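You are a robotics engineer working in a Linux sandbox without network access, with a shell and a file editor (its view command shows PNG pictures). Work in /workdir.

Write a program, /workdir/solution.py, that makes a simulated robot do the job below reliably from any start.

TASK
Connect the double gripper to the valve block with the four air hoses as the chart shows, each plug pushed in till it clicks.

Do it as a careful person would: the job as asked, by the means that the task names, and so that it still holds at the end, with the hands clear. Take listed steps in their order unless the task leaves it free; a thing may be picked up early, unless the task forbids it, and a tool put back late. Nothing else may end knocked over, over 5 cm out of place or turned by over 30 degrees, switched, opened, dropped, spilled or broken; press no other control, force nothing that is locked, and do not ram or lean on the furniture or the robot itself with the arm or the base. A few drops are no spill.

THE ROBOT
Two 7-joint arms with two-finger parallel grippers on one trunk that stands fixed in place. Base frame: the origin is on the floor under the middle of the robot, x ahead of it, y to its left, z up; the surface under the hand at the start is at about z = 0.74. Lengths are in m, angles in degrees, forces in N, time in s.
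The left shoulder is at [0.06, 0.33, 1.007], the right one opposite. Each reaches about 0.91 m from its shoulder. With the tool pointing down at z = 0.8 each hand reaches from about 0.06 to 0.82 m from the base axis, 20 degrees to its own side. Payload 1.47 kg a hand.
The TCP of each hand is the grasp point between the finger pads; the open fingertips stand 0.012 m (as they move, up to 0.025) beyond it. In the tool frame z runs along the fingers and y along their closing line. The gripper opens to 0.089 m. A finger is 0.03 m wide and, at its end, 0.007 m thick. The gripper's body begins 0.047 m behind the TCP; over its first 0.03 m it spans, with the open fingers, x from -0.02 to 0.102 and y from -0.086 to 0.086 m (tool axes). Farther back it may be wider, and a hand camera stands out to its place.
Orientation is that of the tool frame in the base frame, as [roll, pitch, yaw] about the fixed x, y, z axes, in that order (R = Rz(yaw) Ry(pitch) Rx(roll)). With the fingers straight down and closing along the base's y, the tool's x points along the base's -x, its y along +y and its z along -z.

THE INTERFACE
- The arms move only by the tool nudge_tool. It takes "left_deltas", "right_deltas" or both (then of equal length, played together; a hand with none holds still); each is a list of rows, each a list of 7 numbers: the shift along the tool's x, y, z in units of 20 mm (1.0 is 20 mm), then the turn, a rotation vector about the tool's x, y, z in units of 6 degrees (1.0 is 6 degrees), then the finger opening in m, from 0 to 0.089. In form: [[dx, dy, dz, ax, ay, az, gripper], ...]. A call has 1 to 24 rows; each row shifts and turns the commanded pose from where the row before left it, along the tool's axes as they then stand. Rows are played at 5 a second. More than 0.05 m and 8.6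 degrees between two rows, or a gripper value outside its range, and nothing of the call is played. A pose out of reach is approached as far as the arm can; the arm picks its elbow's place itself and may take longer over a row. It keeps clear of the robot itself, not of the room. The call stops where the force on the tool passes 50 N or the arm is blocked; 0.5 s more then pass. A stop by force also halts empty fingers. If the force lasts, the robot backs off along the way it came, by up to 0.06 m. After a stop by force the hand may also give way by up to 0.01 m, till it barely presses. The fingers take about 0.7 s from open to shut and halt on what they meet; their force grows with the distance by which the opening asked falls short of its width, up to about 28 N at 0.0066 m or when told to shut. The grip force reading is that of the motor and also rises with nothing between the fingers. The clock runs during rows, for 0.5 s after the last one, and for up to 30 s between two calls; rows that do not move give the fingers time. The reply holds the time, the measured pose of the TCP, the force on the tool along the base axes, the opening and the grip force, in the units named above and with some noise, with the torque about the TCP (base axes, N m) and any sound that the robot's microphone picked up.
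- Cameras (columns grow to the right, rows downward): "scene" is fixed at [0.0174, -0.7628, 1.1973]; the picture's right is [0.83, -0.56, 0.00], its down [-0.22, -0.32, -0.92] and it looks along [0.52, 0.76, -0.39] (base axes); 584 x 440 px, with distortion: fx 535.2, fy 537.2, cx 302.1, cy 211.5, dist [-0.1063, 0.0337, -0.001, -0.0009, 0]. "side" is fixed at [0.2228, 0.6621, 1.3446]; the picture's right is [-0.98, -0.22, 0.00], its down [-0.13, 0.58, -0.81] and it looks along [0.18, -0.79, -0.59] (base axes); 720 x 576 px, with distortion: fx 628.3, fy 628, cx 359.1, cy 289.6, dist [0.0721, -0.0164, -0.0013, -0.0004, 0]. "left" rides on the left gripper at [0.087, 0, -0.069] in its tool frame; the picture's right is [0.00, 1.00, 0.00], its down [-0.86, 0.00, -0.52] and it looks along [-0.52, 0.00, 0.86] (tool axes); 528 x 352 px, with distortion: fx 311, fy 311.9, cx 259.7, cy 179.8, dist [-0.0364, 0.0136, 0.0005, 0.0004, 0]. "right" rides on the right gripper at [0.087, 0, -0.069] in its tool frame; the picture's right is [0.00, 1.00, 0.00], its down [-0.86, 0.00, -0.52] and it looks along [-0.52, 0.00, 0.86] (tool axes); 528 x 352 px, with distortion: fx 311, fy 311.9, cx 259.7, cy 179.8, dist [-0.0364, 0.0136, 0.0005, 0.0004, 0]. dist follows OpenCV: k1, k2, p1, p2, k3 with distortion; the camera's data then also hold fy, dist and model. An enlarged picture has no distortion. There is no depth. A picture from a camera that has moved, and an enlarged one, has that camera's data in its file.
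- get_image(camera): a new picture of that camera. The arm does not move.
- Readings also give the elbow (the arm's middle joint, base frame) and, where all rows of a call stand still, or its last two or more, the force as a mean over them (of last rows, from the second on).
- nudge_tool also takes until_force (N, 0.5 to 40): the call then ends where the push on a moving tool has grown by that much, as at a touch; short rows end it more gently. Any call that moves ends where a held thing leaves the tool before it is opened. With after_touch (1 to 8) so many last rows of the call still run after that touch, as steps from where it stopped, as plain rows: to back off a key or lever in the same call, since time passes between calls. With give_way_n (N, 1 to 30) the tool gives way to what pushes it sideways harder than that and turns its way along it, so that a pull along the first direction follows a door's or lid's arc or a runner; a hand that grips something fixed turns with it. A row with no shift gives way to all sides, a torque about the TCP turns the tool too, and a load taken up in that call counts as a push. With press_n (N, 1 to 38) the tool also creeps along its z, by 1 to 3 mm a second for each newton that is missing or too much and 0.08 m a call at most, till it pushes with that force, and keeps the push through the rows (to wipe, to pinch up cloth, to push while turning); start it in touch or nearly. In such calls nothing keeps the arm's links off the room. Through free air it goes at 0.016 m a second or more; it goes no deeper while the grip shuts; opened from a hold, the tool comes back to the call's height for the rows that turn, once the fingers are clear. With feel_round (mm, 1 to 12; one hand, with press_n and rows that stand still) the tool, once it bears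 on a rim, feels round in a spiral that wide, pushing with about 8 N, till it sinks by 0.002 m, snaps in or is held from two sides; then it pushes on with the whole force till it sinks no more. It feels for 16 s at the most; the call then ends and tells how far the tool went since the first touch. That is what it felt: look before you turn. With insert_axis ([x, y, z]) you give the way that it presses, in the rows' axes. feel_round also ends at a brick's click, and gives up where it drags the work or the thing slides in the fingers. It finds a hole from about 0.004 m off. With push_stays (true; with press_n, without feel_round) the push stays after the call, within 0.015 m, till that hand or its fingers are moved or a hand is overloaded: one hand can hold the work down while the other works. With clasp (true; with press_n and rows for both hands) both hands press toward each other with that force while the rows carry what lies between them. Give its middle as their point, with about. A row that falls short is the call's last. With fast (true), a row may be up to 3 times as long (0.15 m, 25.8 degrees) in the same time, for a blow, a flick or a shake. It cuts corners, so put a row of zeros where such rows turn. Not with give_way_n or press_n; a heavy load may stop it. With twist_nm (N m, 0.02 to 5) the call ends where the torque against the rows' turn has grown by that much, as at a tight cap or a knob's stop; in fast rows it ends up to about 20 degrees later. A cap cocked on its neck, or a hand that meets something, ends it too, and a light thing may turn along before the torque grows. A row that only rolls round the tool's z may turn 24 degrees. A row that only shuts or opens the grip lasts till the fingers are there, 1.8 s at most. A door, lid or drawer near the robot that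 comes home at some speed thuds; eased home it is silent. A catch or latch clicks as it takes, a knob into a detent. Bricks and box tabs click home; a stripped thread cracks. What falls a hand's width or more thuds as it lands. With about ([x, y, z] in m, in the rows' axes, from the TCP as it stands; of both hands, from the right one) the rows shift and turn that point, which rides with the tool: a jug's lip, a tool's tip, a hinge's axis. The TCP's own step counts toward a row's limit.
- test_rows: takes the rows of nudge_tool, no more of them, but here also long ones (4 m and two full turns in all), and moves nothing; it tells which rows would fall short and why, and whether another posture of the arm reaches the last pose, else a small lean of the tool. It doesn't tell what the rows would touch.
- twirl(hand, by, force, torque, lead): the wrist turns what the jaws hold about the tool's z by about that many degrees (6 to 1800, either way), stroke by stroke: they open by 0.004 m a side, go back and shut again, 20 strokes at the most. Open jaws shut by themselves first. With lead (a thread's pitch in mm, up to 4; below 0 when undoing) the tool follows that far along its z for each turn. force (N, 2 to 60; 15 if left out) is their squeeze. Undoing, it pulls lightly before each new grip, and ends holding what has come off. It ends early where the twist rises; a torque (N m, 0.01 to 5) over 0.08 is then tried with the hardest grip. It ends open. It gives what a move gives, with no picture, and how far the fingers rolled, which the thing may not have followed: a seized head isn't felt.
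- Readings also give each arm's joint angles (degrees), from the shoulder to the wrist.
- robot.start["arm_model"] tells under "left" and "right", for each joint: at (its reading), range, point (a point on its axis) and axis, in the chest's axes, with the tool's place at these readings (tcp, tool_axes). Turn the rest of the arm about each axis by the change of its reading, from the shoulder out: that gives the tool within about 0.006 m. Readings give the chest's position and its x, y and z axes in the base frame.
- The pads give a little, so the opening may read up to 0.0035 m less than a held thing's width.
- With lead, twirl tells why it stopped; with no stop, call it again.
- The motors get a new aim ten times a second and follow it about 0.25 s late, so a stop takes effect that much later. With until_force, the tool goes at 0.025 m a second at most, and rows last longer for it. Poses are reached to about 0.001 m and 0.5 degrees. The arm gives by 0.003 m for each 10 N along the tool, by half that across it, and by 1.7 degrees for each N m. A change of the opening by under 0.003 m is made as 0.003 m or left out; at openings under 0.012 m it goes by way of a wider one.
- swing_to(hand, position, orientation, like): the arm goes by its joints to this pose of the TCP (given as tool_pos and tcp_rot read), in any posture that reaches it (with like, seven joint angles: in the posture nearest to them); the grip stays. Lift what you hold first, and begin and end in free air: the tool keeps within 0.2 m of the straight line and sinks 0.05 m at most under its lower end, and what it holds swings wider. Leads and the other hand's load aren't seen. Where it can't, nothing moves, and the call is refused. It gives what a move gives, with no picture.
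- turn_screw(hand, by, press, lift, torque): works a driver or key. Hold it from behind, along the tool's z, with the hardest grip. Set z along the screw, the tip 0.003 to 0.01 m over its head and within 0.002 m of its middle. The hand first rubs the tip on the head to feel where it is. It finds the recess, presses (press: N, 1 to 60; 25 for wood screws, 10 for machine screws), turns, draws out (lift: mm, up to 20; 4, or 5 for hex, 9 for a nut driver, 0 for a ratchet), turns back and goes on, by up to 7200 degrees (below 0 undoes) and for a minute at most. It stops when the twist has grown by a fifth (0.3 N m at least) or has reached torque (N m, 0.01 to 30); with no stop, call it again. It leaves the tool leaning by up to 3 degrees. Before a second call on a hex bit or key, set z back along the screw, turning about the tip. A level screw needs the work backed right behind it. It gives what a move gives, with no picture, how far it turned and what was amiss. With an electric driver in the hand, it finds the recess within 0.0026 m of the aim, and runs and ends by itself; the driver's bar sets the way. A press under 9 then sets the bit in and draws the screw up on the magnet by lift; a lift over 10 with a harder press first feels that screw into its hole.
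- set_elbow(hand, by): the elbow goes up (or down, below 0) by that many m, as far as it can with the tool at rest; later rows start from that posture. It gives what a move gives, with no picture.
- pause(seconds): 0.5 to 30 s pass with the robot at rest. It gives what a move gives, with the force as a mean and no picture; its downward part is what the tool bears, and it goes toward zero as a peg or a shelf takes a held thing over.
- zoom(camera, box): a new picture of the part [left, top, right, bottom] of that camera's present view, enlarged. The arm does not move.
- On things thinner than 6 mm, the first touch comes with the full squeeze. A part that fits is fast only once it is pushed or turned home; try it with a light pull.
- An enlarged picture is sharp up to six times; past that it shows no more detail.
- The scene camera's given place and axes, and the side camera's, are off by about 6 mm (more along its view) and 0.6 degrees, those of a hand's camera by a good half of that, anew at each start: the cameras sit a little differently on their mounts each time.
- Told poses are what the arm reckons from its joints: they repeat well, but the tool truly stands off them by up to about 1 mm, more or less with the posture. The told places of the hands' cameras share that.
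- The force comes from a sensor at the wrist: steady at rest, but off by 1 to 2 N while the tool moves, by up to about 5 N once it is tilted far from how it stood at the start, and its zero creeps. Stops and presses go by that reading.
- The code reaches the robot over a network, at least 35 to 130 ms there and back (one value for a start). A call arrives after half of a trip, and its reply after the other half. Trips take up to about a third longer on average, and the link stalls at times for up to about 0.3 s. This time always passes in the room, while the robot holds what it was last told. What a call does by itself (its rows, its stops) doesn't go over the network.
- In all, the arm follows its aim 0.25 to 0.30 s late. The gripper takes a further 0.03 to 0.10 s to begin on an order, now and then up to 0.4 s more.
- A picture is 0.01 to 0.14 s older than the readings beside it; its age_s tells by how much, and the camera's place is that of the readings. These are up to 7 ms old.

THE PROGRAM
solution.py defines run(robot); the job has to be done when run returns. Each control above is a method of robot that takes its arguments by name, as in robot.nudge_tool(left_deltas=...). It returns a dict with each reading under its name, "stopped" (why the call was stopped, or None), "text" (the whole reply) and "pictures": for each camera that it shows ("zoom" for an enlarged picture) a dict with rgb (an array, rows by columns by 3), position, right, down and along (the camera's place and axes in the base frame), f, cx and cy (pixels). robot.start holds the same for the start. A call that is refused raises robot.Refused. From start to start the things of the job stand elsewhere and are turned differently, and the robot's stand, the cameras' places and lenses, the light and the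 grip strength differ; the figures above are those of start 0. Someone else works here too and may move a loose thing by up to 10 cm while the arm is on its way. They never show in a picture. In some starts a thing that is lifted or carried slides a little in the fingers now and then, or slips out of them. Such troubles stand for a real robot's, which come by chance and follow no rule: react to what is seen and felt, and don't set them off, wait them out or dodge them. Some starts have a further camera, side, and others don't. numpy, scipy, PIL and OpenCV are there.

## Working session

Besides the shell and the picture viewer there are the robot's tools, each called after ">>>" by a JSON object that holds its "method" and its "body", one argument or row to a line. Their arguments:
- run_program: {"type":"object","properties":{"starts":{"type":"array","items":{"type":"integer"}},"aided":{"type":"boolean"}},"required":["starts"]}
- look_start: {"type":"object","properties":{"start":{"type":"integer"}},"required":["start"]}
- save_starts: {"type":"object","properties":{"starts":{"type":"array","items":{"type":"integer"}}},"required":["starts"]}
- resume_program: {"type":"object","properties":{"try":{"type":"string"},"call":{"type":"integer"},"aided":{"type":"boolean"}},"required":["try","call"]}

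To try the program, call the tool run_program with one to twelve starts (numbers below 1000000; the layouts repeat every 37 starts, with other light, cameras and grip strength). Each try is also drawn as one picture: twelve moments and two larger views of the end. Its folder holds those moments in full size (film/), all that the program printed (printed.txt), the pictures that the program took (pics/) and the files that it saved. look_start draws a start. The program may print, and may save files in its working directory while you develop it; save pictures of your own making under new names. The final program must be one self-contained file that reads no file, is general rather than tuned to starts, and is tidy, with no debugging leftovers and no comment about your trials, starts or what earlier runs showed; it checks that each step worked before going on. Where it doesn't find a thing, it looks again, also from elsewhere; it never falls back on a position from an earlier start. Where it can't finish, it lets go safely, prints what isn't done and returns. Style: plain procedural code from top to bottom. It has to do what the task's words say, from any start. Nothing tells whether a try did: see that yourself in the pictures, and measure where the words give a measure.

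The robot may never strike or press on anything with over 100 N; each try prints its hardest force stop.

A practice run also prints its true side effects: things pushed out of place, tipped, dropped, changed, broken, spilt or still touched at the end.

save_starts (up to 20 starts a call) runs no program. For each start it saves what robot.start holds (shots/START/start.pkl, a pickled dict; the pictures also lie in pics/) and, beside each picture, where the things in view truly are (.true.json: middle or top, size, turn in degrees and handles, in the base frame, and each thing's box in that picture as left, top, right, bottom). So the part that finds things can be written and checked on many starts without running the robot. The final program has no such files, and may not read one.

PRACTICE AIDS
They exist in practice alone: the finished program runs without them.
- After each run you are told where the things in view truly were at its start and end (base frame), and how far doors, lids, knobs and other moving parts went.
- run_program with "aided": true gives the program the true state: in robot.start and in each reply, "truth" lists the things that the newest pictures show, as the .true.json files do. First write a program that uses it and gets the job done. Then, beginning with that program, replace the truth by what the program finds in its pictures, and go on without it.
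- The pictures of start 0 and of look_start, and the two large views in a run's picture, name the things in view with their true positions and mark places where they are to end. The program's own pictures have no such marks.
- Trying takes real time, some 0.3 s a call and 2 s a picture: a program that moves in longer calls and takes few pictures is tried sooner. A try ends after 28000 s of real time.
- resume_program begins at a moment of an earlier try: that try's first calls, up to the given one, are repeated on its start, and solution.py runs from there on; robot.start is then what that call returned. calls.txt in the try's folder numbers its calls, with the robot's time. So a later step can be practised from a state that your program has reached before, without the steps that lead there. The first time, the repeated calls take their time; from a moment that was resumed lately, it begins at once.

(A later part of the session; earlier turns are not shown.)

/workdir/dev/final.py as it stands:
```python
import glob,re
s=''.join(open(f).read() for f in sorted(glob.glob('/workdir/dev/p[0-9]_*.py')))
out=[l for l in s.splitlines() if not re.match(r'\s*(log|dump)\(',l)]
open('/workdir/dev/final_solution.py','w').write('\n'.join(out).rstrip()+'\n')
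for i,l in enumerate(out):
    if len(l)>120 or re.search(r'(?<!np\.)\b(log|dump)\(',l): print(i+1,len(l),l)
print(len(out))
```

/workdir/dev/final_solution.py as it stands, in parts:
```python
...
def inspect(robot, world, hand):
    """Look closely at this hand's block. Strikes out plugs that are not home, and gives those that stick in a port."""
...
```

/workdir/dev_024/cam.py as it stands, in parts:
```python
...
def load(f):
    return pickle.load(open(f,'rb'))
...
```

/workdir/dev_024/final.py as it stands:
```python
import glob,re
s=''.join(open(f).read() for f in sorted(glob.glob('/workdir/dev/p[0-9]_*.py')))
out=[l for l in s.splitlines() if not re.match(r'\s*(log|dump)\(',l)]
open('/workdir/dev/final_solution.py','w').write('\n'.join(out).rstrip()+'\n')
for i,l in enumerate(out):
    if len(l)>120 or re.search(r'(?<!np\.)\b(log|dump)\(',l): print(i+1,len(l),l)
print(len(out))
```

>>> {"method": "run_program", "body": {
  "starts": [829209,894330,837280,828882,862851,911066,670124,666944,865342,843403,936828,927219]
}}

```text
start 829209: the program ran to its end; ended at 524 s after 278 calls; force stops 0; side effects: none; picture: runs/025_start829209/film.png
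truly, at the start (base frame, m): blue air hose middle [0.427, -0.094, 0.743]; blue hose plug middle [0.482, 0.151, 0.748], turned 167.0 degrees; blue hose plug middle [0.377, -0.338, 0.748], turned 179.0 degrees; red air hose middle [0.286, 0.099, 0.743]; red hose plug middle [0.281, 0.35, 0.748], turned -179.0 degrees; red hose plug middle [0.291, -0.152, 0.748], turned -179.0 degrees; green air hose middle [0.425, -0.018, 0.745]; green hose plug middle [0.43, 0.233, 0.748], turned 176.0 degrees; green hose plug middle [0.412, -0.268, 0.748], turned 174.0 degrees; black air hose middle [0.348, -0.06, 0.743]; black hose plug middle [0.369, 0.19, 0.748], turned 175.0 degrees; black hose plug middle [0.327, -0.31, 0.748], turned 175.0 degrees
truly, at the end (base frame, m): blue air hose middle [0.423, 0.018, 0.761]; blue hose plug middle [0.531, 0.17, 0.785], turned 90.0 degrees; blue hose plug middle [0.531, -0.13, 0.785], turned -90.0 degrees; red air hose middle [0.406, 0.041, 0.761]; red hose plug middle [0.531, 0.13, 0.785], turned 90.0 degrees; red hose plug middle [0.531, -0.05, 0.785], turned -90.0 degrees; green air hose middle [0.417, -0.043, 0.76]; green hose plug middle [0.531, 0.09, 0.785], turned 90.0 degrees; green hose plug middle [0.531, -0.17, 0.785], turned -90.0 degrees; black air hose middle [0.404, -0.023, 0.76]; black hose plug middle [0.531, 0.05, 0.785], turned 90.0 degrees; black hose plug middle [0.531, -0.09, 0.785], turned -90.0 degrees; steel pulley middle [0.42, 0.535, 0.749], turned -90.0 degrees; blue spacer middle [0.51, 0.535, 0.749], turned -90.0 degrees; brown sample box lid flap middle [0.44, 0.625, 0.741], turned to 0.0 degrees (shut 90.0, open 0.0); brown sample box right lid wing middle [0.344, 0.713, 0.741], turned to 0.0 degrees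 (shut 90.0, open 0.0)
truly, parts that move: brown sample box lid flap turns from 90 (shut) to 0 (open) degrees: 0 at the start, 0 to 0 on the way, 0 at the end; brown sample box right lid wing turns from 90 (shut) to 0 (open) degrees: 0 at the start, 0 to 0 on the way, 0 at the end
All four hoses are connected.

start 894330: the program ran to its end; ended at 462 s after 249 calls; force stops 0; side effects: none; picture: runs/025_start894330/film.png
truly, at the start (base frame, m): blue air hose middle [0.345, -0.023, 0.743]; blue hose plug middle [0.293, 0.223, 0.748], turned -168.0 degrees; blue hose plug middle [0.397, -0.268, 0.748], turned -168.0 degrees; red air hose middle [0.344, -0.203, 0.743]; red hose plug middle [0.275, 0.038, 0.748], turned -164.0 degrees; red hose plug middle [0.415, -0.444, 0.748], turned -164.0 degrees; green air hose middle [0.494, -0.026, 0.744]; green hose plug middle [0.538, 0.221, 0.748], turned 170.0 degrees; green hose plug middle [0.449, -0.273, 0.748], turned 169.0 degrees; black air hose middle [0.45, -0.092, 0.743]; black hose plug middle [0.424, 0.157, 0.748], turned -174.0 degrees; black hose plug middle [0.477, -0.342, 0.748], turned -176.0 degrees; hose chart middle [0.761, -0.142, 0.873], turned -93.0 degrees
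truly, at the end (base frame, m): blue air hose middle [0.421, -0.08, 0.766]; blue hose plug middle [0.531, 0.07, 0.785], turned 90.0 degrees; blue hose plug middle [0.531, -0.23, 0.785], turned -90.0 degrees; red air hose middle [0.406, -0.062, 0.76]; red hose plug middle [0.531, 0.03, 0.785], turned 90.0 degrees; red hose plug middle [0.531, -0.15, 0.785], turned -90.0 degrees; green air hose middle [0.415, -0.142, 0.76]; green hose plug middle [0.531, -0.01, 0.785], turned 90.0 degrees; green hose plug middle [0.531, -0.27, 0.785], turned -90.0 degrees; black air hose middle [0.425, -0.133, 0.765]; black hose plug middle [0.531, -0.05, 0.785], turned 90.0 degrees; black hose plug middle [0.531, -0.19, 0.785], turned -90.0 degrees; steel pulley middle [0.42, 0.435, 0.749], turned -90.0 degrees; brown sample box lid flap middle [0.44, 0.525, 0.741], turned to 0.0 degrees (shut 90.0, open 0.0); brown sample box right lid wing middle [0.344, 0.613, 0.741], turned to 0.0 degrees (shut 90.0, open 0.0); blue spacer middle [0.51, 0.435, 0.749], turned -90.0 degrees
truly, parts that move: brown sample box lid flap turns from 90 (shut) to 0 (open) degrees: 0 at the start, 0 to 0 on the way, 0 at the end; brown sample box right lid wing turns from 90 (shut) to 0 (open) degrees: 0 at the start, 0 to 0 on the way, 0 at the end
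All four hoses are connected.

start 837280: the program ran to its end; ended at 683 s after 339 calls; force stops 0; side effects: none; picture: runs/025_start837280/film.png
truly, at the start (base frame, m): blue air hose middle [0.43, 0.077, 0.744]; blue hose plug middle [0.492, 0.319, 0.748], turned 172.0 degrees; blue hose plug middle [0.382, -0.167, 0.748], turned 174.0 degrees; red air hose middle [0.386, 0.011, 0.743]; red hose plug middle [0.411, 0.261, 0.748], turned 174.0 degrees; red hose plug middle [0.36, -0.238, 0.748], turned 174.0 degrees; green air hose middle [0.579, -0.072, 0.743]; green hose plug middle [0.566, 0.179, 0.748], turned -177.0 degrees; green hose plug middle [0.592, -0.323, 0.748], turned -177.0 degrees; black air hose middle [0.443, 0.109, 0.743]; black hose plug middle [0.43, 0.36, 0.748], turned -177.0 degrees; black hose plug middle [0.455, -0.141, 0.748], turned -177.0 degrees
truly, at the end (base frame, m): blue air hose middle [0.523, 0.013, 0.762]; blue hose plug middle [0.631, 0.17, 0.785], turned 90.0 degrees; blue hose plug middle [0.631, -0.13, 0.785], turned -90.0 degrees; red air hose middle [0.506, 0.038, 0.762]; red hose plug middle [0.631, 0.13, 0.785], turned 90.0 degrees; red hose plug middle [0.631, -0.05, 0.785], turned -90.0 degrees; green air hose middle [0.517, -0.049, 0.759]; green hose plug middle [0.631, 0.09, 0.785], turned 90.0 degrees; green hose plug middle [0.631, -0.17, 0.785], turned -90.0 degrees; black air hose middle [0.515, 0.018, 0.761]; black hose plug middle [0.631, 0.05, 0.785], turned 90.0 degrees; black hose plug middle [0.631, -0.09, 0.785], turned -90.0 degrees; steel pulley middle [0.52, 0.535, 0.749], turned -90.0 degrees; brown sample box lid flap middle [0.54, 0.625, 0.741], turned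 to 0.0 degrees (shut 90.0, open 0.0); brown sample box right lid wing middle [0.444, 0.713, 0.741], turned to 0.0 degrees (shut 90.0, open 0.0); blue spacer middle [0.61, 0.535, 0.749], turned -90.0 degrees
truly, parts that move: brown sample box lid flap turns from 90 (shut) to 0 (open) degrees: 0 at the start, 0 to 0 on the way, 0 at the end; brown sample box right lid wing turns from 90 (shut) to 0 (open) degrees: 0 at the start, 0 to 0 on the way, 0 at the end
All four hoses are connected.

start 828882: the program ran to its end; ended at 569 s after 284 calls; force stops 0; side effects: none; picture: runs/025_start828882/film.png
truly, at the start (base frame, m): blue air hose middle [0.425, -0.172, 0.743]; blue hose plug middle [0.405, 0.078, 0.748], turned -175.0 degrees; blue hose plug middle [0.445, -0.422, 0.748], turned -175.0 degrees; red air hose middle [0.387, 0.007, 0.743]; red hose plug middle [0.39, 0.258, 0.748], turned 180.0 degrees; red hose plug middle [0.385, -0.244, 0.748], turned 180.0 degrees; green air hose middle [0.5, 0.011, 0.743]; green hose plug middle [0.493, 0.262, 0.748], turned -178.0 degrees; green hose plug middle [0.508, -0.24, 0.748], turned -178.0 degrees; black air hose middle [0.462, -0.056, 0.743]; black hose plug middle [0.416, 0.19, 0.748], turned -169.0 degrees; black hose plug middle [0.507, -0.303, 0.748], turned -169.0 degrees; steel pulley middle [0.42, 0.435, 0.749], turned -90.0 degrees; blue spacer middle [0.51, 0.435, 0.749], turned -90.0 degrees; hose chart middle [0.795, -0.027, 0.873], turned -91.0 degrees
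truly, at the end (base frame, m): blue air hose middle [0.422, -0.083, 0.761]; blue hose plug middle [0.531, 0.07, 0.785], turned 90.0 degrees; blue hose plug middle [0.531, -0.23, 0.785], turned -90.0 degrees; red air hose middle [0.406, -0.062, 0.761]; red hose plug middle [0.531, 0.03, 0.785], turned 90.0 degrees; red hose plug middle [0.531, -0.15, 0.785], turned -90.0 degrees; green air hose middle [0.427, -0.114, 0.761]; green hose plug middle [0.531, -0.01, 0.785], turned 90.0 degrees; green hose plug middle [0.531, -0.27, 0.785], turned -90.0 degrees; black air hose middle [0.423, -0.078, 0.764]; black hose plug middle [0.531, -0.05, 0.785], turned 90.0 degrees; black hose plug middle [0.531, -0.19, 0.785], turned -90.0 degrees; steel pulley middle [0.42, 0.435, 0.749], turned -90.0 degrees; brown sample box lid flap middle [0.44, 0.525, 0.741], turned to 0.0 degrees (shut 90.0, open 0.0); brown sample box right lid wing middle [0.344, 0.613, 0.741], turned to 0.0 degrees (shut 90.0, open 0.0); blue spacer middle [0.51, 0.435, 0.749], turned -90.0 degrees
truly, parts that move: brown sample box lid flap turns from 90 (shut) to 0 (open) degrees: 0 at the start, 0 to 0 on the way, 0 at the end; brown sample box right lid wing turns from 90 (shut) to 0 (open) degrees: 0 at the start, 0 to 0 on the way, 0 at the end
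All four hoses are connected.

start 862851: the program ran to its end; ended at 553 s after 279 calls; force stops 0; side effects: none; picture: runs/025_start862851/film.png
truly, at the start (base frame, m): blue air hose middle [0.606, -0.112, 0.743]; blue hose plug middle [0.593, 0.138, 0.748], turned -179.0 degrees; blue hose plug middle [0.608, -0.362, 0.748], turned -178.0 degrees; red air hose middle [0.538, -0.021, 0.743]; red hose plug middle [0.548, 0.229, 0.748], turned 178.0 degrees; red hose plug middle [0.529, -0.272, 0.748], turned 178.0 degrees; green air hose middle [0.593, -0.049, 0.744]; green hose plug middle [0.622, 0.191, 0.748], turned -169.0 degrees; green hose plug middle [0.578, -0.287, 0.748], turned -159.0 degrees; black air hose middle [0.468, -0.231, 0.743]; black hose plug middle [0.44, 0.018, 0.748], turned -174.0 degrees; black hose plug middle [0.496, -0.48, 0.748], turned -174.0 degrees
truly, at the end (base frame, m): blue air hose middle [0.528, -0.14, 0.756]; blue hose plug middle [0.631, 0.02, 0.785], turned 90.0 degrees; blue hose plug middle [0.631, -0.28, 0.785], turned -90.0 degrees; red air hose middle [0.506, -0.102, 0.761]; red hose plug middle [0.631, -0.02, 0.785], turned 90.0 degrees; red hose plug middle [0.631, -0.2, 0.785], turned -90.0 degrees; green air hose middle [0.521, -0.174, 0.758]; green hose plug middle [0.631, -0.06, 0.785], turned 89.0 degrees; green hose plug middle [0.631, -0.32, 0.785], turned -91.0 degrees; black air hose middle [0.504, -0.168, 0.761]; black hose plug middle [0.631, -0.1, 0.785], turned 90.0 degrees; black hose plug middle [0.631, -0.24, 0.785], turned -90.0 degrees; brown sample box right lid wing middle [0.445, 0.562, 0.741], turned to 0.0 degrees (shut 90.0, open 0.0); steel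 pulley middle [0.52, 0.385, 0.749], turned -90.0 degrees; brown sample box lid flap middle [0.54, 0.475, 0.741], turned to 0.0 degrees (shut 90.0, open 0.0); brown sample box right back ear middle [0.435, 0.661, 0.741], turned to 0.0 degrees (shut 90.0, open 0.0)
truly, parts that move: brown sample box right lid wing turns from 90 (shut) to 0 (open) degrees: 0 at the start, 0 to 0 on the way, 0 at the end; brown sample box lid flap turns from 90 (shut) to 0 (open) degrees: 0 at the start, 0 to 0 on the way, 0 at the end; brown sample box right back ear turns from 90 (shut) to 0 (open) degrees: 0 at the start, 0 to 0 on the way, 0 at the end; brown sample box lid turns from 90 (shut) to 0 (open) degrees: 0 at the start, 0 to 0 on the way, 0 at the end
All four hoses are connected.

start 911066: the program ran to its end; ended at 530 s after 276 calls; force stops 0; side effects: none; picture: runs/025_start911066/film.png
truly, at the start (base frame, m): blue air hose middle [0.407, -0.009, 0.743]; blue hose plug middle [0.455, 0.236, 0.748], turned 178.0 degrees; blue hose plug middle [0.356, -0.254, 0.748], turned 168.0 degrees; red air hose middle [0.227, 0.011, 0.743]; red hose plug middle [0.226, 0.262, 0.748], turned -180.0 degrees; red hose plug middle [0.227, -0.24, 0.748], turned -180.0 degrees; green air hose middle [0.419, 0.007, 0.744]; green hose plug middle [0.399, 0.255, 0.748], turned 177.0 degrees; green hose plug middle [0.456, -0.241, 0.748], turned -173.0 degrees; black air hose middle [0.315, -0.082, 0.743]; black hose plug middle [0.316, 0.169, 0.748], turned 180.0 degrees; black hose plug middle [0.313, -0.333, 0.748], turned 180.0 degrees; hose chart middle [0.728, 0.097, 0.873], turned -96.0 degrees; steel pulley middle [0.37, 0.535, 0.749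], turned -90.0 degrees; blue spacer middle [0.46, 0.535, 0.749], turned -90.0 degrees
truly, at the end (base frame, m): blue air hose middle [0.374, 0.015, 0.759]; blue hose plug middle [0.481, 0.17, 0.785], turned 90.0 degrees; blue hose plug middle [0.481, -0.13, 0.785], turned -90.0 degrees; red air hose middle [0.355, 0.035, 0.763]; red hose plug middle [0.481, 0.13, 0.785], turned 85.0 degrees; red hose plug middle [0.481, -0.05, 0.785], turned -90.0 degrees; green air hose middle [0.371, -0.022, 0.76]; green hose plug middle [0.481, 0.09, 0.785], turned 90.0 degrees; green hose plug middle [0.481, -0.17, 0.785], turned -90.0 degrees; black air hose middle [0.354, -0.013, 0.761]; black hose plug middle [0.481, 0.05, 0.785], turned 90.0 degrees; black hose plug middle [0.481, -0.09, 0.785], turned -90.0 degrees; steel pulley middle [0.37, 0.535, 0.749], turned -90.0 degrees; blue spacer middle [0.46, 0.535, 0.749], turned -90.0 degrees; brown sample box lid flap middle [0.39, 0.625, 0.741], turned to 0.0 degrees (shut 90.0, open 0.0); brown sample box right lid wing middle [0.294, 0.713, 0.741], turned to 0.0 degrees (shut 90.0, open 0.0)
truly, parts that move: brown sample box lid flap turns from 90 (shut) to 0 (open) degrees: 0 at the start, 0 to 0 on the way, 0 at the end; brown sample box right lid wing turns from 90 (shut) to 0 (open) degrees: 0 at the start, 0 to 0 on the way, 0 at the end
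All four hoses are connected.

start 670124: the program ran to its end; ended at 471 s after 249 calls; force stops 0; side effects: none; picture: runs/025_start670124/film.png
truly, at the start (base frame, m): blue air hose middle [0.562, -0.044, 0.743]; blue hose plug middle [0.553, 0.207, 0.748], turned -178.0 degrees; blue hose plug middle [0.57, -0.294, 0.748], turned -178.0 degrees; red air hose middle [0.379, 0.083, 0.743]; red hose plug middle [0.376, 0.334, 0.748], turned -179.0 degrees; red hose plug middle [0.382, -0.168, 0.748], turned -179.0 degrees; green air hose middle [0.476, 0.076, 0.743]; green hose plug middle [0.424, 0.322, 0.748], turned -168.0 degrees; green hose plug middle [0.528, -0.169, 0.748], turned -168.0 degrees; black air hose middle [0.477, -0.044, 0.743]; black hose plug middle [0.428, 0.202, 0.748], turned -169.0 degrees; black hose plug middle [0.526, -0.29, 0.748], turned -169.0 degrees
truly, at the end (base frame, m): blue air hose middle [0.487, 0.008, 0.76]; blue hose plug middle [0.581, 0.17, 0.785], turned -90.0 degrees; blue hose plug middle [0.581, -0.13, 0.785], turned -90.0 degrees; red air hose middle [0.456, 0.037, 0.762]; red hose plug middle [0.581, 0.13, 0.785], turned 90.0 degrees; red hose plug middle [0.581, -0.05, 0.785], turned -90.0 degrees; green air hose middle [0.466, -0.029, 0.759]; green hose plug middle [0.581, 0.09, 0.785], turned 90.0 degrees; green hose plug middle [0.581, -0.17, 0.785], turned -90.0 degrees; black air hose middle [0.456, -0.025, 0.759]; black hose plug middle [0.581, 0.05, 0.785], turned 90.0 degrees; black hose plug middle [0.581, -0.09, 0.785], turned -90.0 degrees; steel pulley middle [0.47, 0.535, 0.749], turned -90.0 degrees; brown sample box lid flap middle [0.49, 0.625, 0.741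], turned to 0.0 degrees (shut 90.0, open 0.0); blue spacer middle [0.56, 0.535, 0.749], turned -90.0 degrees; brown sample box right lid wing middle [0.394, 0.713, 0.741], turned to 0.0 degrees (shut 90.0, open 0.0)
truly, parts that move: brown sample box lid flap turns from 90 (shut) to 0 (open) degrees: 0 at the start, 0 to 0 on the way, 0 at the end; brown sample box right lid wing turns from 90 (shut) to 0 (open) degrees: 0 at the start, 0 to 0 on the way, 0 at the end
All four hoses are connected.

start 666944: the program ran to its end; ended at 580 s after 282 calls; force stops 0; side effects: none; picture: runs/025_start666944/film.png
truly, at the start (base frame, m): blue air hose middle [0.557, 0.103, 0.743]; blue hose plug middle [0.595, 0.351, 0.748], turned 171.0 degrees; blue hose plug middle [0.518, -0.145, 0.748], turned 171.0 degrees; red air hose middle [0.373, 0.078, 0.743]; red hose plug middle [0.363, 0.329, 0.748], turned -178.0 degrees; red hose plug middle [0.383, -0.173, 0.748], turned -178.0 degrees; green air hose middle [0.566, -0.054, 0.743]; green hose plug middle [0.596, 0.195, 0.748], turned 173.0 degrees; green hose plug middle [0.535, -0.303, 0.748], turned 173.0 degrees; black air hose middle [0.442, 0.026, 0.743]; black hose plug middle [0.428, 0.277, 0.748], turned -177.0 degrees; black hose plug middle [0.457, -0.224, 0.748], turned -177.0 degrees
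truly, at the end (base frame, m): blue air hose middle [0.523, 0.017, 0.761]; blue hose plug middle [0.631, 0.17, 0.785], turned 90.0 degrees; blue hose plug middle [0.631, -0.13, 0.785], turned -90.0 degrees; red air hose middle [0.505, 0.036, 0.762]; red hose plug middle [0.631, 0.13, 0.785], turned 90.0 degrees; red hose plug middle [0.631, -0.05, 0.785], turned -90.0 degrees; green air hose middle [0.518, -0.038, 0.759]; green hose plug middle [0.631, 0.09, 0.785], turned 90.0 degrees; green hose plug middle [0.631, -0.17, 0.785], turned -90.0 degrees; black air hose middle [0.504, -0.017, 0.76]; black hose plug middle [0.631, 0.05, 0.785], turned 90.0 degrees; black hose plug middle [0.631, -0.09, 0.785], turned -90.0 degrees; steel pulley middle [0.52, 0.535, 0.749], turned -90.0 degrees; brown sample box lid flap middle [0.54, 0.625, 0.741], turned to 0.0 degrees (shut 90.0, open 0.0); blue spacer middle [0.61, 0.535, 0.749], turned -90.0 degrees
truly, parts that move: brown sample box lid flap turns from 90 (shut) to 0 (open) degrees: 0 at the start, 0 to 0 on the way, 0 at the end
All four hoses are connected.

start 865342: the program ran to its end; ended at 503 s after 278 calls; force stops 0; side effects: none; picture: runs/025_start865342/film.png
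truly, at the start (base frame, m): blue air hose middle [0.402, 0.071, 0.744]; blue hose plug middle [0.443, 0.318, 0.748], turned 170.0 degrees; blue hose plug middle [0.358, -0.175, 0.748], turned 172.0 degrees; red air hose middle [0.283, -0.141, 0.743]; red hose plug middle [0.251, 0.108, 0.748], turned -173.0 degrees; red hose plug middle [0.315, -0.39, 0.748], turned -173.0 degrees; green air hose middle [0.393, 0.003, 0.743]; green hose plug middle [0.412, 0.252, 0.748], turned 172.0 degrees; green hose plug middle [0.379, -0.247, 0.748], turned 176.0 degrees; black air hose middle [0.32, -0.03, 0.743]; black hose plug middle [0.316, 0.221, 0.748], turned -179.0 degrees; black hose plug middle [0.324, -0.28, 0.748], turned -179.0 degrees
truly, at the end (base frame, m): blue air hose middle [0.374, -0.028, 0.76]; blue hose plug middle [0.481, 0.12, 0.785], turned 90.0 degrees; blue hose plug middle [0.481, -0.18, 0.785], turned -90.0 degrees; red air hose middle [0.361, -0.033, 0.76]; red hose plug middle [0.481, 0.08, 0.785], turned 90.0 degrees; red hose plug middle [0.481, -0.1, 0.785], turned -90.0 degrees; green air hose middle [0.369, -0.075, 0.76]; green hose plug middle [0.481, 0.04, 0.785], turned 90.0 degrees; green hose plug middle [0.481, -0.22, 0.785], turned -90.0 degrees; black air hose middle [0.355, -0.069, 0.76]; black hose plug middle [0.481, 0.0, 0.785], turned 90.0 degrees; black hose plug middle [0.481, -0.14, 0.785], turned -90.0 degrees; steel pulley middle [0.37, 0.485, 0.749], turned -90.0 degrees; blue spacer middle [0.46, 0.485, 0.749], turned -90.0 degrees; brown sample box lid flap middle [0.39, 0.575, 0.741], turned to 0.0 degrees (shut 90.0, open 0.0); brown sample box right lid wing middle [0.294, 0.663, 0.741], turned to 0.0 degrees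 (shut 90.0, open 0.0)
truly, parts that move: brown sample box lid flap turns from 90 (shut) to 0 (open) degrees: 0 at the start, 0 to 0 on the way, 0 at the end; brown sample box right lid wing turns from 90 (shut) to 0 (open) degrees: 0 at the start, 0 to 0 on the way, 0 at the end
All four hoses are connected.

start 843403: the program ran to its end; ended at 578 s after 303 calls; force stops 0; side effects: none; picture: runs/025_start843403/film.png
truly, at the start (base frame, m): blue air hose middle [0.527, -0.135, 0.744]; blue hose plug middle [0.483, 0.11, 0.748], turned -164.0 degrees; blue hose plug middle [0.546, -0.385, 0.748], turned -174.0 degrees; red air hose middle [0.308, -0.178, 0.743]; red hose plug middle [0.283, 0.072, 0.748], turned -174.0 degrees; red hose plug middle [0.333, -0.428, 0.748], turned -174.0 degrees; green air hose middle [0.505, 0.025, 0.743]; green hose plug middle [0.566, 0.268, 0.748], turned 166.0 degrees; green hose plug middle [0.44, -0.217, 0.748], turned 165.0 degrees; black air hose middle [0.38, -0.205, 0.743]; black hose plug middle [0.365, 0.046, 0.748], turned -177.0 degrees; black hose plug middle [0.395, -0.455, 0.748], turned -177.0 degrees
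truly, at the end (base frame, m): blue air hose middle [0.426, -0.079, 0.763]; blue hose plug middle [0.531, 0.07, 0.785], turned 90.0 degrees; blue hose plug middle [0.531, -0.23, 0.785], turned -90.0 degrees; red air hose middle [0.405, -0.066, 0.761]; red hose plug middle [0.531, 0.03, 0.785], turned 90.0 degrees; red hose plug middle [0.531, -0.15, 0.785], turned -90.0 degrees; green air hose middle [0.433, -0.107, 0.762]; green hose plug middle [0.531, -0.01, 0.785], turned 90.0 degrees; green hose plug middle [0.531, -0.27, 0.785], turned 89.0 degrees; black air hose middle [0.403, -0.126, 0.763]; black hose plug middle [0.531, -0.05, 0.785], turned 90.0 degrees; black hose plug middle [0.531, -0.19, 0.785], turned -90.0 degrees; steel pulley middle [0.42, 0.435, 0.749], turned -90.0 degrees; brown sample box lid flap middle [0.44, 0.525, 0.741], turned to 0.0 degrees (shut 90.0, open 0.0); brown sample box right lid wing middle [0.344, 0.613, 0.741], turned to 0.0 degrees (shut 90.0, open 0.0); blue spacer middle [0.51, 0.435, 0.749], turned -90.0 degrees
truly, parts that move: brown sample box lid flap turns from 90 (shut) to 0 (open) degrees: 0 at the start, 0 to 0 on the way, 0 at the end; brown sample box right lid wing turns from 90 (shut) to 0 (open) degrees: 0 at the start, 0 to 0 on the way, 0 at the end
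All four hoses are connected.

start 936828: the program ran to its end; ended at 616 s after 302 calls; force stops 0; side effects: none; picture: runs/025_start936828/film.png
truly, at the start (base frame, m): blue air hose middle [0.527, -0.135, 0.744]; blue hose plug middle [0.483, 0.11, 0.748], turned -164.0 degrees; blue hose plug middle [0.546, -0.385, 0.748], turned -174.0 degrees; red air hose middle [0.308, -0.178, 0.743]; red hose plug middle [0.283, 0.072, 0.748], turned -174.0 degrees; red hose plug middle [0.333, -0.428, 0.748], turned -174.0 degrees; green air hose middle [0.505, 0.025, 0.743]; green hose plug middle [0.566, 0.268, 0.748], turned 166.0 degrees; green hose plug middle [0.44, -0.217, 0.748], turned 165.0 degrees; black air hose middle [0.38, -0.205, 0.743]; black hose plug middle [0.365, 0.046, 0.748], turned -177.0 degrees; black hose plug middle [0.395, -0.455, 0.748], turned -177.0 degrees
truly, at the end (base frame, m): blue air hose middle [0.432, -0.088, 0.762]; blue hose plug middle [0.531, 0.07, 0.785], turned 90.0 degrees; blue hose plug middle [0.53, -0.23, 0.785], turned -90.0 degrees; red air hose middle [0.406, -0.064, 0.761]; red hose plug middle [0.531, 0.03, 0.785], turned 90.0 degrees; red hose plug middle [0.531, -0.15, 0.785], turned -90.0 degrees; green air hose middle [0.437, -0.104, 0.762]; green hose plug middle [0.531, -0.01, 0.785], turned 90.0 degrees; green hose plug middle [0.531, -0.27, 0.785], turned 87.0 degrees; black air hose middle [0.406, -0.138, 0.762]; black hose plug middle [0.531, -0.05, 0.785], turned 90.0 degrees; black hose plug middle [0.531, -0.19, 0.785], turned -90.0 degrees; steel pulley middle [0.42, 0.435, 0.749], turned -90.0 degrees; brown sample box lid flap middle [0.44, 0.525, 0.741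], turned to 0.0 degrees (shut 90.0, open 0.0); brown sample box right lid wing middle [0.344, 0.613, 0.741], turned to 0.0 degrees (shut 90.0, open 0.0); blue spacer middle [0.51, 0.435, 0.749], turned -90.0 degrees
truly, parts that move: brown sample box lid flap turns from 90 (shut) to 0 (open) degrees: 0 at the start, 0 to 0 on the way, 0 at the end; brown sample box right lid wing turns from 90 (shut) to 0 (open) degrees: 0 at the start, 0 to 0 on the way, 0 at the end
All four hoses are connected.

start 927219: the program ran to its end; ended at 489 s after 249 calls; force stops 0; side effects: none; picture: runs/025_start927219/film.png
truly, at the start (base frame, m): blue air hose middle [0.557, -0.183, 0.743]; blue hose plug middle [0.519, 0.065, 0.748], turned -169.0 degrees; blue hose plug middle [0.592, -0.432, 0.748], turned -172.0 degrees; red air hose middle [0.427, -0.024, 0.743]; red hose plug middle [0.417, 0.227, 0.748], turned -178.0 degrees; red hose plug middle [0.438, -0.275, 0.748], turned -178.0 degrees; green air hose middle [0.527, -0.118, 0.743]; green hose plug middle [0.528, 0.132, 0.748], turned -178.0 degrees; green hose plug middle [0.532, -0.368, 0.748], turned -174.0 degrees; black air hose middle [0.515, -0.09, 0.744]; black hose plug middle [0.467, 0.157, 0.748], turned -167.0 degrees; black hose plug middle [0.547, -0.338, 0.748], turned -178.0 degrees
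truly, at the end (base frame, m): blue air hose middle [0.525, -0.088, 0.759]; blue hose plug middle [0.631, 0.07, 0.785], turned 91.0 degrees; blue hose plug middle [0.631, -0.23, 0.785], turned -90.0 degrees; red air hose middle [0.506, -0.063, 0.761]; red hose plug middle [0.631, 0.03, 0.785], turned 90.0 degrees; red hose plug middle [0.631, -0.15, 0.785], turned -90.0 degrees; green air hose middle [0.52, -0.121, 0.762]; green hose plug middle [0.631, -0.01, 0.785], turned 90.0 degrees; green hose plug middle [0.631, -0.27, 0.785], turned -90.0 degrees; black air hose middle [0.507, -0.13, 0.76]; black hose plug middle [0.631, -0.05, 0.785], turned 90.0 degrees; black hose plug middle [0.631, -0.19, 0.785], turned -90.0 degrees; steel pulley middle [0.52, 0.435, 0.749], turned -90.0 degrees; brown sample box right lid wing middle [0.444, 0.613, 0.741], turned to 0.0 degrees (shut 90.0, open 0.0); brown sample box lid flap middle [0.54, 0.525, 0.741], turned to 0.0 degrees (shut 90.0, open 0.0); brown sample box lid middle [0.54, 0.616, 0.741], turned to 0.0 degrees (shut 90.0, open 0.0)
truly, parts that move: brown sample box right lid wing turns from 90 (shut) to 0 (open) degrees: 0 at the start, 0 to 0 on the way, 0 at the end; brown sample box lid flap turns from 90 (shut) to 0 (open) degrees: 0 at the start, 0 to 0 on the way, 0 at the end; brown sample box lid turns from 90 (shut) to 0 (open) degrees: 0 at the start, 0 to 0 on the way, 0 at the end
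All four hoses are connected.
```

```bash
cd /workdir && python3 dev/sum.py 025; grep -v -E "^inspect|^block|^chart" runs/025_start837280/log.txt | cut -c1-260 | tail -48; python3 - <<'E'
import pickle,cv2,numpy as np,glob
ims=[]
for r in ['025_start670124','025_start843403','025_start936828']:
    row=[]
    for f in sorted(glob.glob(f'runs/{r}/*inspect.pkl'))[-2:]:
        d=pickle.load(open(f,'rb'))
        im=cv2.resize(d['cam']['rgb'][::-1,::-1,::-1].astype(np.uint8),(660,440)); cv2.putText(im,r[4:]+' '+d['hand'],(4,430),0,0.7,(0,0,255),2); row.append((d['hand'],im))
    ims.append(np.hstack([i for _,i in sorted(row,key=lambda x:x[0])]))
cv2.imwrite('v.png',np.vstack(ims))
E
```

```text
025_start666944  greL:l-15,OK bluR:held(1,1,10),lay bluR:OK blaR:OK bluL:OK redR:OK greR:OK blaL:OK redL:OK | 510.1 All four hoses are connected.
025_start670124  greR:l8,OK redR:OK bluR:l8,OK bluL:l-8,OK greL:OK blaL:OK blaR:OK redL:OK | 407.6 All four hoses are connected.
025_start828882  blaR:l22,held(3,-7,1),OK greR:l22,held(5,-9,3),nosnap,!left-tool,lay redR:OK bluL:OK greL:OK greR:l15,held(3,-4,8),OK bluR:OK blaL:OK redL:OK | 508.8 All four hoses are connected.
025_start829209  bluL:l-15,held(4,-5,3),OK blaL:OK greL:OK redL:l8,OK redR:OK blaR:OK bluR:b19,sh,lay bluR:OK greR:OK | 470.0 All four hoses are connected.
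025_start837280  greL:OK blaR:OK redR:held(-0,-1,10),lay redR:OK bluR:lay bluR:OK bluL:OK greR:OK blaL:sh, blaL:OK redL:OK | 617.6 All four hoses are connected.
025_start843403  bluL:l-8,OK bluR:l8,b-6,lay bluR:OK blaL:OK greR:t12,grip3, redL:OK redR:OK greL:OK greR:sh,held(2,-6,3),OK blaR:OK | 517.7 All four hoses are connected.
025_start862851  greR:l8,OK redR:sh,held(3,-6,1),OK blaL:OK!move None {'left': array([-0.0006,  0.0, greL:sh,held(-0,-5,-1),OK bluL:OK bluR:t-12,lay bluR:held(1,-1,-7),OK redL:OK blaR:OK | 488.0 All four hoses are connected.
025_start865342  greR:OK bluR:OK redL:OK blaL:OK redR:b3,lay blaR:OK redR:OK greL:sh,held(0,-5,1),OK bluL:OK | 451.3 All four hoses are connected.
025_start894330  bluR:OK blaR:OK greR:OK greL:l-8,OK blaL:OK redL:OK redR:OK bluL:OK | 403.2 All four hoses are connected.
025_start911066  greR:l8,OK redR:l-15,OK bluL:t-12,lay bluL:OK blaL:OK blaR:l-8,OK greL:sh,OK bluR:OK redL:l22,held(4,-6,2),OK | 468.6 All four hoses are connected.
025_start927219  bluL:sh,OK greL:OK greR:OK redR:OK blaL:OK bluR:OK blaR:OK redL:OK | 427.0 All four hoses are connected.
025_start936828  bluL:l-8,OK bluR:l8,b-6,lay bluR:OK blaL:OK greR:t12,grip26, redL:OK redR:OK greL:OK greR:held(10,-2,10),OK blaR:OK | 552.8 All four hoses are connected.
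carry True None 0.0152 [0.0, 0.0, 0.7] ['snap'] [ -41.   51.   75.  104.  -54.   69. -129.]
held [ 1.3935 -1.0903  0.2342  0.3371  0.5575] 0.65
ring [-0.      0.0939 -0.3046]
gap 4.3 tilt 2.9 [-34.8958  -0.9546  18.9503]
lined [-16.3623  -0.825   -0.0412  -0.1123   0.2575   0.0998] [0.1, -0.2, 0.8] 0.0152
pushed [ 1.7377 -0.225   1.5588  0.0571 -4.2428  1.0997] ['snap'] [-0.4, -0.1, 0.9] [' [0.0115, -0.0002, 0.0018]'] it sank and bears again, or is held from two 
plugs [('red', 'l', 228, 321, 90, 0.99, 6.1), ('green', 'r', 55, -324, -86, 0.89, 0.2), ('black', 'l', 209, 321, 93, 0.93, 6.2)]
== take 454.1 green right False None
hover [1.0] [  0.5837  -0.3248   0.7476 -86.9185   0.    ] 0.6 {'hand': 'right', 'behind': 0.011, 'tilt': 0.0, 'lean': 0.0, 'jaw': 0.026, 'floor': 0.002, 'cost': 0.0298}
near [  0.5837  -0.3252   0.7456 -86.3611   1.2577] 0.62
down [-0.0001  0.0009  0.0003  0.4622 -0.     -0.2   ] [0.2, -0.3, 0.1] None
grip 0.0152 28.6
carry True None 0.0152 [-0.4, -0.2, 0.2] ['snap'] [ -42.   54.   77.  104.  -56.   71. -129.]
held [ 2.408  -0.8709 -2.5398 -0.422   3.2087] 0.65
ring [ 0.0002 -0.2209 -0.4852]
gap 4.8 tilt 0.3 [-35.8721  -1.0408  20.6768]
lined [-17.6274  -0.3485  -0.2273   0.3395   0.4087   0.    ] [0.0, -0.1, 0.3] 0.0152
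pushed [ 3.2726  0.0515  1.0727  0.0849 -5.4915 -0.4979] ['snap'] [-1.0, -0.3, 0.2] ['h: [0.0121, 0.0003, 0.002]']  it sank and bears again, or is held from two
plugs [('red', 'l', 228, 321, 90, 0.97, 6.2), ('black', 'l', 209, 321, 91, 0.94, 6.2)]
== take 507.9 black left False None
hover [0.81] [ 0.4317  0.3186  0.7476 96.7191  0.    ] 0.56 {'hand': 'left', 'behind': 0.011, 'tilt': 0.0, 'lean': 0.0, 'jaw': 0.026, 'floor': 0.0062, 'cost': 6.5}
near [ 0.4321  0.3189  0.7476 95.4806  0.1951] 0.56
down [ 0.0011  0.0002  0.0023 -0.165   0.2     0.2   ] [-0.7, 0.4, 6.8] None
grip 0.0136 27.8
plugs [('red', 'l', 230, 321, 90, 0.96, 0.0), ('black', 'l', 176, 321, 83, 0.88, 0.0)]
== take 562.2 black left False None
hover [0.93] [ 0.4631  0.3188  0.7476 83.359   0.    ] 0.55 {'hand': 'left', 'behind': 0.011, 'tilt': 0.0, 'lean': 0.0, 'jaw': 0.026, 'floor': 0.002, 'cost': 0.0}
near [ 0.464   0.319   0.7476 82.8731  1.0857] 0.56
down [ 0.0001  0.0002 -0.0002  0.0853 -0.      0.    ] [0.0, -0.7, 1.0] None
grip 0.0152 27.4
carry True None 0.0152 [0.3, -0.1, 0.8] ['snap'] [ -20.   56.   70.   91.  -54.   73. -121.]
held [ 4.2121 -1.1311 -0.5309  0.133   1.4593] 0.64
ring [-0.0001  0.1827 -0.1717]
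gap 4.7 tilt 2.0 [-37.7135  -1.0424  19.3689]
lined [-17.5431  -0.0008   0.4462   0.0887  -0.1407   0.1999] [0.1, -0.4, 0.8] 0.0152
pushed [ 3.4569 -0.6008  0.7462  0.4297 -4.5413  1.1989] ['snap'] [-1.1, 0.0, 0.8] [' [0.0112, -0.0003, 0.0017]'] it sank and bears again, or is held from two 
plugs [('red', 'l', 229, 321, 90, 0.98, 0.0)]
== take 617.6 red left False None
hover [1.0] [ 0.4104  0.3193  0.7476 89.8311  0.    ] 0.57 {'hand': 'left', 'behind': 0.011, 'tilt': 0.0, 'lean': 0.0, 'jaw': 0.026, 'floor': 0.002, 'cost': 0.0}
near [ 0.4111  0.3201  0.7468 89.4187  0.835 ] 0.54
down [ 0.     -0.0005 -0.0006 -0.1536 -0.3    -0.1   ] [0.1, -0.3, 1.0] None
grip 0.0152 28.4
carry True None 0.0152 [0.1, -0.1, 0.8] ['snap'] [ -34.   52.   73.  100.  -53.   70. -126.]
held [ 3.3546 -1.1913 -0.569   0.1693  1.4612] 0.65
ring [-0.      0.0057 -0.3712]
gap 4.6 tilt 2.0 [-36.8503  -1.1072  19.4129]
lined [-16.7797  -0.1889   0.1697   0.1755  -0.1388  -0.1999] [0.5, -0.4, 0.7] 0.0152
pushed [ 3.5203  0.0111  0.3697 -0.1556 -4.4391  0.8992] ['snap'] [-0.4, -0.1, 0.4] ['uch: [0.0113, 0.0, 0.0013]'] it sank and bears again, or is held from two 
```

View /workdir/v.png

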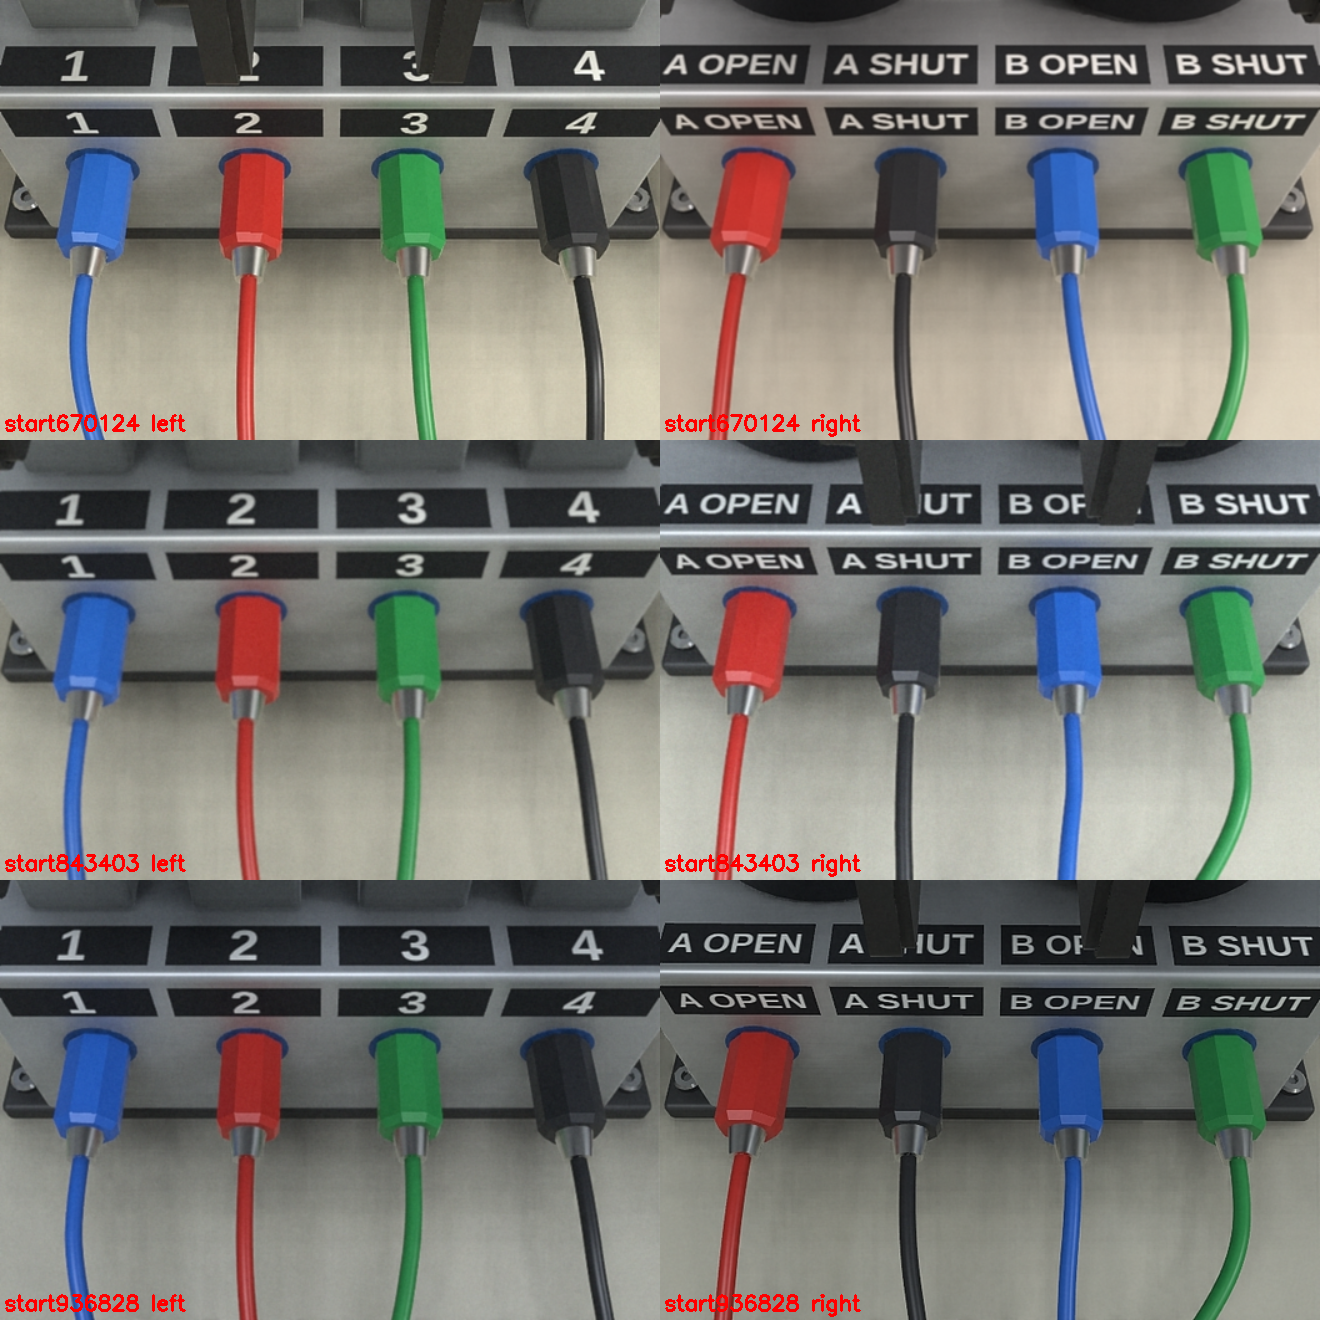

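```bash
cd /workdir && grep -v -E "^inspect|^block|^chart" runs/025_start828882/log.txt | cut -c1-250 | sed -n 13,30p; echo; grep -B3 -A2 "move None" runs/025_start862851/log.txt | cut -c1-330; python3 dev/final.py && cp dev/final_solution.py solution.py && python3 -m pyflakes solution.py 2>&1 | head; grep -n -E "open\(|pickle|truth|import |print\(|#" solution.py
```

```text
plugs [('blue', 'l', 136, 176, 94, 0.94, 1.4), ('blue', 'r', 94, -323, -89, 0.95, 0.0), ('red', 'l', 150, 357, 89, 0.99, 0.0), ('red', 'r', 153, -144, -89, 0.96, 0.0), ('green', 'l', 47, 361, 89, 0.92, 0.3), ('green', 'r', 31, -140, -89, 0.84, 4.9), 
== take 95.9 green right False None
hover [1.0] [  0.5079  -0.239    0.7476 -88.0551   0.    ] 0.61 {'hand': 'right', 'behind': 0.011, 'tilt': 0.0, 'lean': 22.0, 'jaw': 0.021, 'floor': 0.0005, 'cost': 3.6611}
near [  0.5087  -0.2401   0.7458 -87.3542   0.6492] 0.6
down [ 0.      0.0003  0.0001  0.1692 -0.      0.1   ] [0.2, 0.2, -0.4] None
grip 0.0156 27.7
carry True None 0.0152 [0.3, -0.2, -0.7] ['snap'] [-114.   -4.  122.  135.    4.   43. -175.]
held [ 5.2373 -0.0806 -8.8368 -0.1331  2.7525] 0.54
ring [-0.0005  0.2432 -0.0014]
gap 10.3 tilt 0.7 [-38.7266  -0.142   27.1472]
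lined [-17.3948  -0.0396   0.5666  -0.0124   0.1525  -0.2   ] [0.0, 0.2, -0.4] 0.0152
pushed [ 0.1052 -0.2396 -8.3334  0.2214 -9.5476 -0.1976] [] [-1.3, -0.3, 0.3] ['[0.0108, -0.0001, -0.0079]']  it sank and bears again, or is held from two
!move stopped in row 4 (right hand): the held thing left the tool; the commanded pose is now the measured one {'right': array([-0.0008,  0.    , -0.0003,  0.1908,  0.2   ,  0.    ])} []
lay [   0.3532   -0.1498    0.767  -108.6674    0.        0.    ]
plugs [('blue', 'l', 135, 177, 94, 0.95, 1.4), ('blue', 'r', 94, -322, -85, 0.93, 0.0), ('red', 'l', 150, 357, 89, 0.97, 0.0), ('red', 'r', 154, -144, -93, 0.97, 0.0), ('green', 'l', 51, 250, 76, 0.86, 0.1), ('green', 'r', 30, -192, -24, 0.9, 2.5), (
== take 181.6 red right False None
hover [1.0] [  0.3852  -0.2437   0.7476 -91.0096   0.    ] 0.61 {'hand': 'right', 'behind': 0.011, 'tilt': 0.0, 'lean': 0.0, 'jaw': 0.026, 'floor': 0.002, 'cost': 0.0}
near [  0.3856  -0.243    0.7481 -90.7311  -0.156 ] 0.66

gap 5.3 tilt 2.5 [-33.9793   1.0112  20.3244]
lined [-17.3351   0.307    0.7657   0.2249   0.2804   0.    ] [0.1, -0.2, -0.1] 0.0151
pushed [ 3.4649 -0.593  -0.0343  0.3686 -4.4204  1.6991] ['snap'] [-1.1, 0.7, 0.1] [' [0.0117, -0.0003, 0.0013]'] it sank and bears again, or is held from two 
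!move None {'left': array([-0.0006,  0.0008, -0.0615,  0.0059,  0.1001, -0.0999])} ['left hand out of reach, approached as far as the arm can: row 2 (row 2: the arm is stretched; short by 0.007 m and 0.0 degrees)']
inspect blue left by colour 1 short -1.6 shown 0.09 False
inspect red left by colour 0 short 0.8 shown 0.00 False
1098
python3.13: No module named pyflakes
2:import itertools
4:import cv2
5:import numpy as np
6:from scipy.optimize import least_squares
7:from scipy.spatial.transform import Rotation
14:# The parts, in metres. Along a plug, 0 is its middle and the stem points to the positive side.
30:# A block's base plate, body and top parts, from the table under the middle of its ports (x into it, y to the left).
36:# The robot, in metres; places on the hand are in tool axes.
48:# The left half of the hand as boxes: a finger from its inner face, and the parts that keep their place.
58:# The TCP stands behind and above the middle of a plug that is to be pushed in. Other places along the plug, and
59:# slants of the tool (tilt, lean), serve to pick it from a tight spot.
65:# How far off the hand stops for its last look at a plug, and the heights at which it travels.
71:# A pull on a carried plug, in newtons, that means its hose is caught.
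75:# ---------------------------------------------------------------- geometry and cameras
147:# ---------------------------------------------------------------- ports
248:# ---------------------------------------------------------------- moving and looking
249:# A pose is [x, y, z, yaw, tilt, lean]: the TCP and the angles of downward().
370:# ---------------------------------------------------------------- chart
420:    # The black bar's row is the one that puts it, and the dark cells at the ends of all rows, on black.
451:# ---------------------------------------------------------------- plugs
452:# A plug's pose is [x, y, z, yaw, pitch]: its middle, where its stem points, and how much the stem rises.
545:    lines = [front, front, shoulder, back, tail, tip]  # the front edge counts double
576:# ---------------------------------------------------------------- choosing what to take, and how
764:# ---------------------------------------------------------------- finding the ports, the chart and the plugs
792:    # Seen with the tool upright, as when plugging in, what is left of the camera's error cancels out.
882:# ---------------------------------------------------------------- handling a plug
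1052:# ---------------------------------------------------------------- the job
1089:            print("The ports and the chart could not be made out.")
1091:        print("The robot refused a move:", refusal)
1098:    print("Not connected: " + ", ".join(missing) + "." if missing else "All four hoses are connected.")
```

```bash
cd /workdir && python3 - <<'E'
import ast,re
s=open('solution.py').read();t=ast.parse(s)
names=[n.name for n in t.body if isinstance(n,ast.FunctionDef)]+[x.id for n in t.body if isinstance(n,ast.Assign) for x in n.targets]
print('unused top-level:',[n for n in names if len(re.findall(r'\b'+n+r'\b',s))<2])
for f in ast.walk(t):
    if isinstance(f,ast.FunctionDef):
        st={n.id for n in ast.walk(f) if isinstance(n,ast.Name) and isinstance(n.ctx,ast.Store)}|{a.arg for a in f.args.args}
        ld={n.id for n in ast.walk(f) if isinstance(n,ast.Name) and isinstance(n.ctx,ast.Load)}
        if st-ld-{'_'}: print(f.name,st-ld-{'_'})
import random
random.seed(2024)
lay=[l for l in range(37) if l not in (2,3,7,8,11,15,17,19,23,25,36,14,18,21,29,33)]
random.shuffle(lay);lay+= [14,21,33]
print([37*random.randint(15000,26000)+l for l in lay])
E
sed -n 1052,1098p solution.py; md5sum solution.py
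```

```text
unused top-level: []
[869833, 600255, 680127, 839013, 950550, 644945, 877264, 683905, 804688, 590451, 766838, 936106, 807552, 837443, 630282, 639238, 753293, 791594, 755572, 764318, 676943, 752298, 813725, 806226]
# ---------------------------------------------------------------- the job

def connect_hoses(robot, world):
    """Plug in one end after another, until a close look shows all eight home or nothing more succeeds."""
    most, setbacks, doubted = 0, 0, []
    while True:
        sticking = [plug for hand in doubted for plug in inspect(robot, world, hand)]
        if len(world["done"]) > most:
            most, setbacks = len(world["done"]), 0
        if most == 8 or setbacks > 13:
            return
        if sticking and setbacks % 3 < 2:
            plug = sticking[0]
        else:
            plug = next_plug(world, survey(robot, world, setbacks), sticking, setbacks)
        setbacks, doubted = setbacks + 1, HANDS
        if plug is None:
            continue
        if (plug.get("in_port") or hover_over(robot, world, plug)) and take(robot, world, plug):
            hand, grasp = plug["grasp"]["hand"], plug["grasp"]
            world["done"].discard((plug["colour"], plug["side"]))
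            fit_to_push = hand == plug["side"] and grasp["behind"] == GRIP_BEHIND and grasp["tilt"] >= 0
            if plug["pull"]:
                pull_clear(robot, world, hand, plug)
            elif fit_to_push and plug_in(robot, world, hand, plug):
                doubted = [hand, other(hand)] if len(world["done"]) == 8 else [hand]
                continue
            lay_down(robot, world, hand, plug)
        world["misses"].append((plug["pose"], plug["grasp"]))


def run(robot):
    world = new_world(robot.start)
    try:
        if learn_bench(robot, world):
            connect_hoses(robot, world)
        else:
            print("The ports and the chart could not be made out.")
    except robot.Refused as refusal:
        print("The robot refused a move:", refusal)
    for hand in sorted(HANDS, key=lambda hand: tool_pose(world, hand)[2]):
        if world["jaw"][hand] == 0.0:
            set_down(robot, world, hand)
        swing_home(robot, world, hand, parked(hand))
    missing = [f"the {colour} hose at the {side} block" for colour in COLOURS for side in HANDS
               if (colour, side) not in world["done"]]
    print("Not connected: " + ", ".join(missing) + "." if missing else "All four hoses are connected.")
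beb04215cd87acbdfdfba2f1e12a9f8e  solution.py
```

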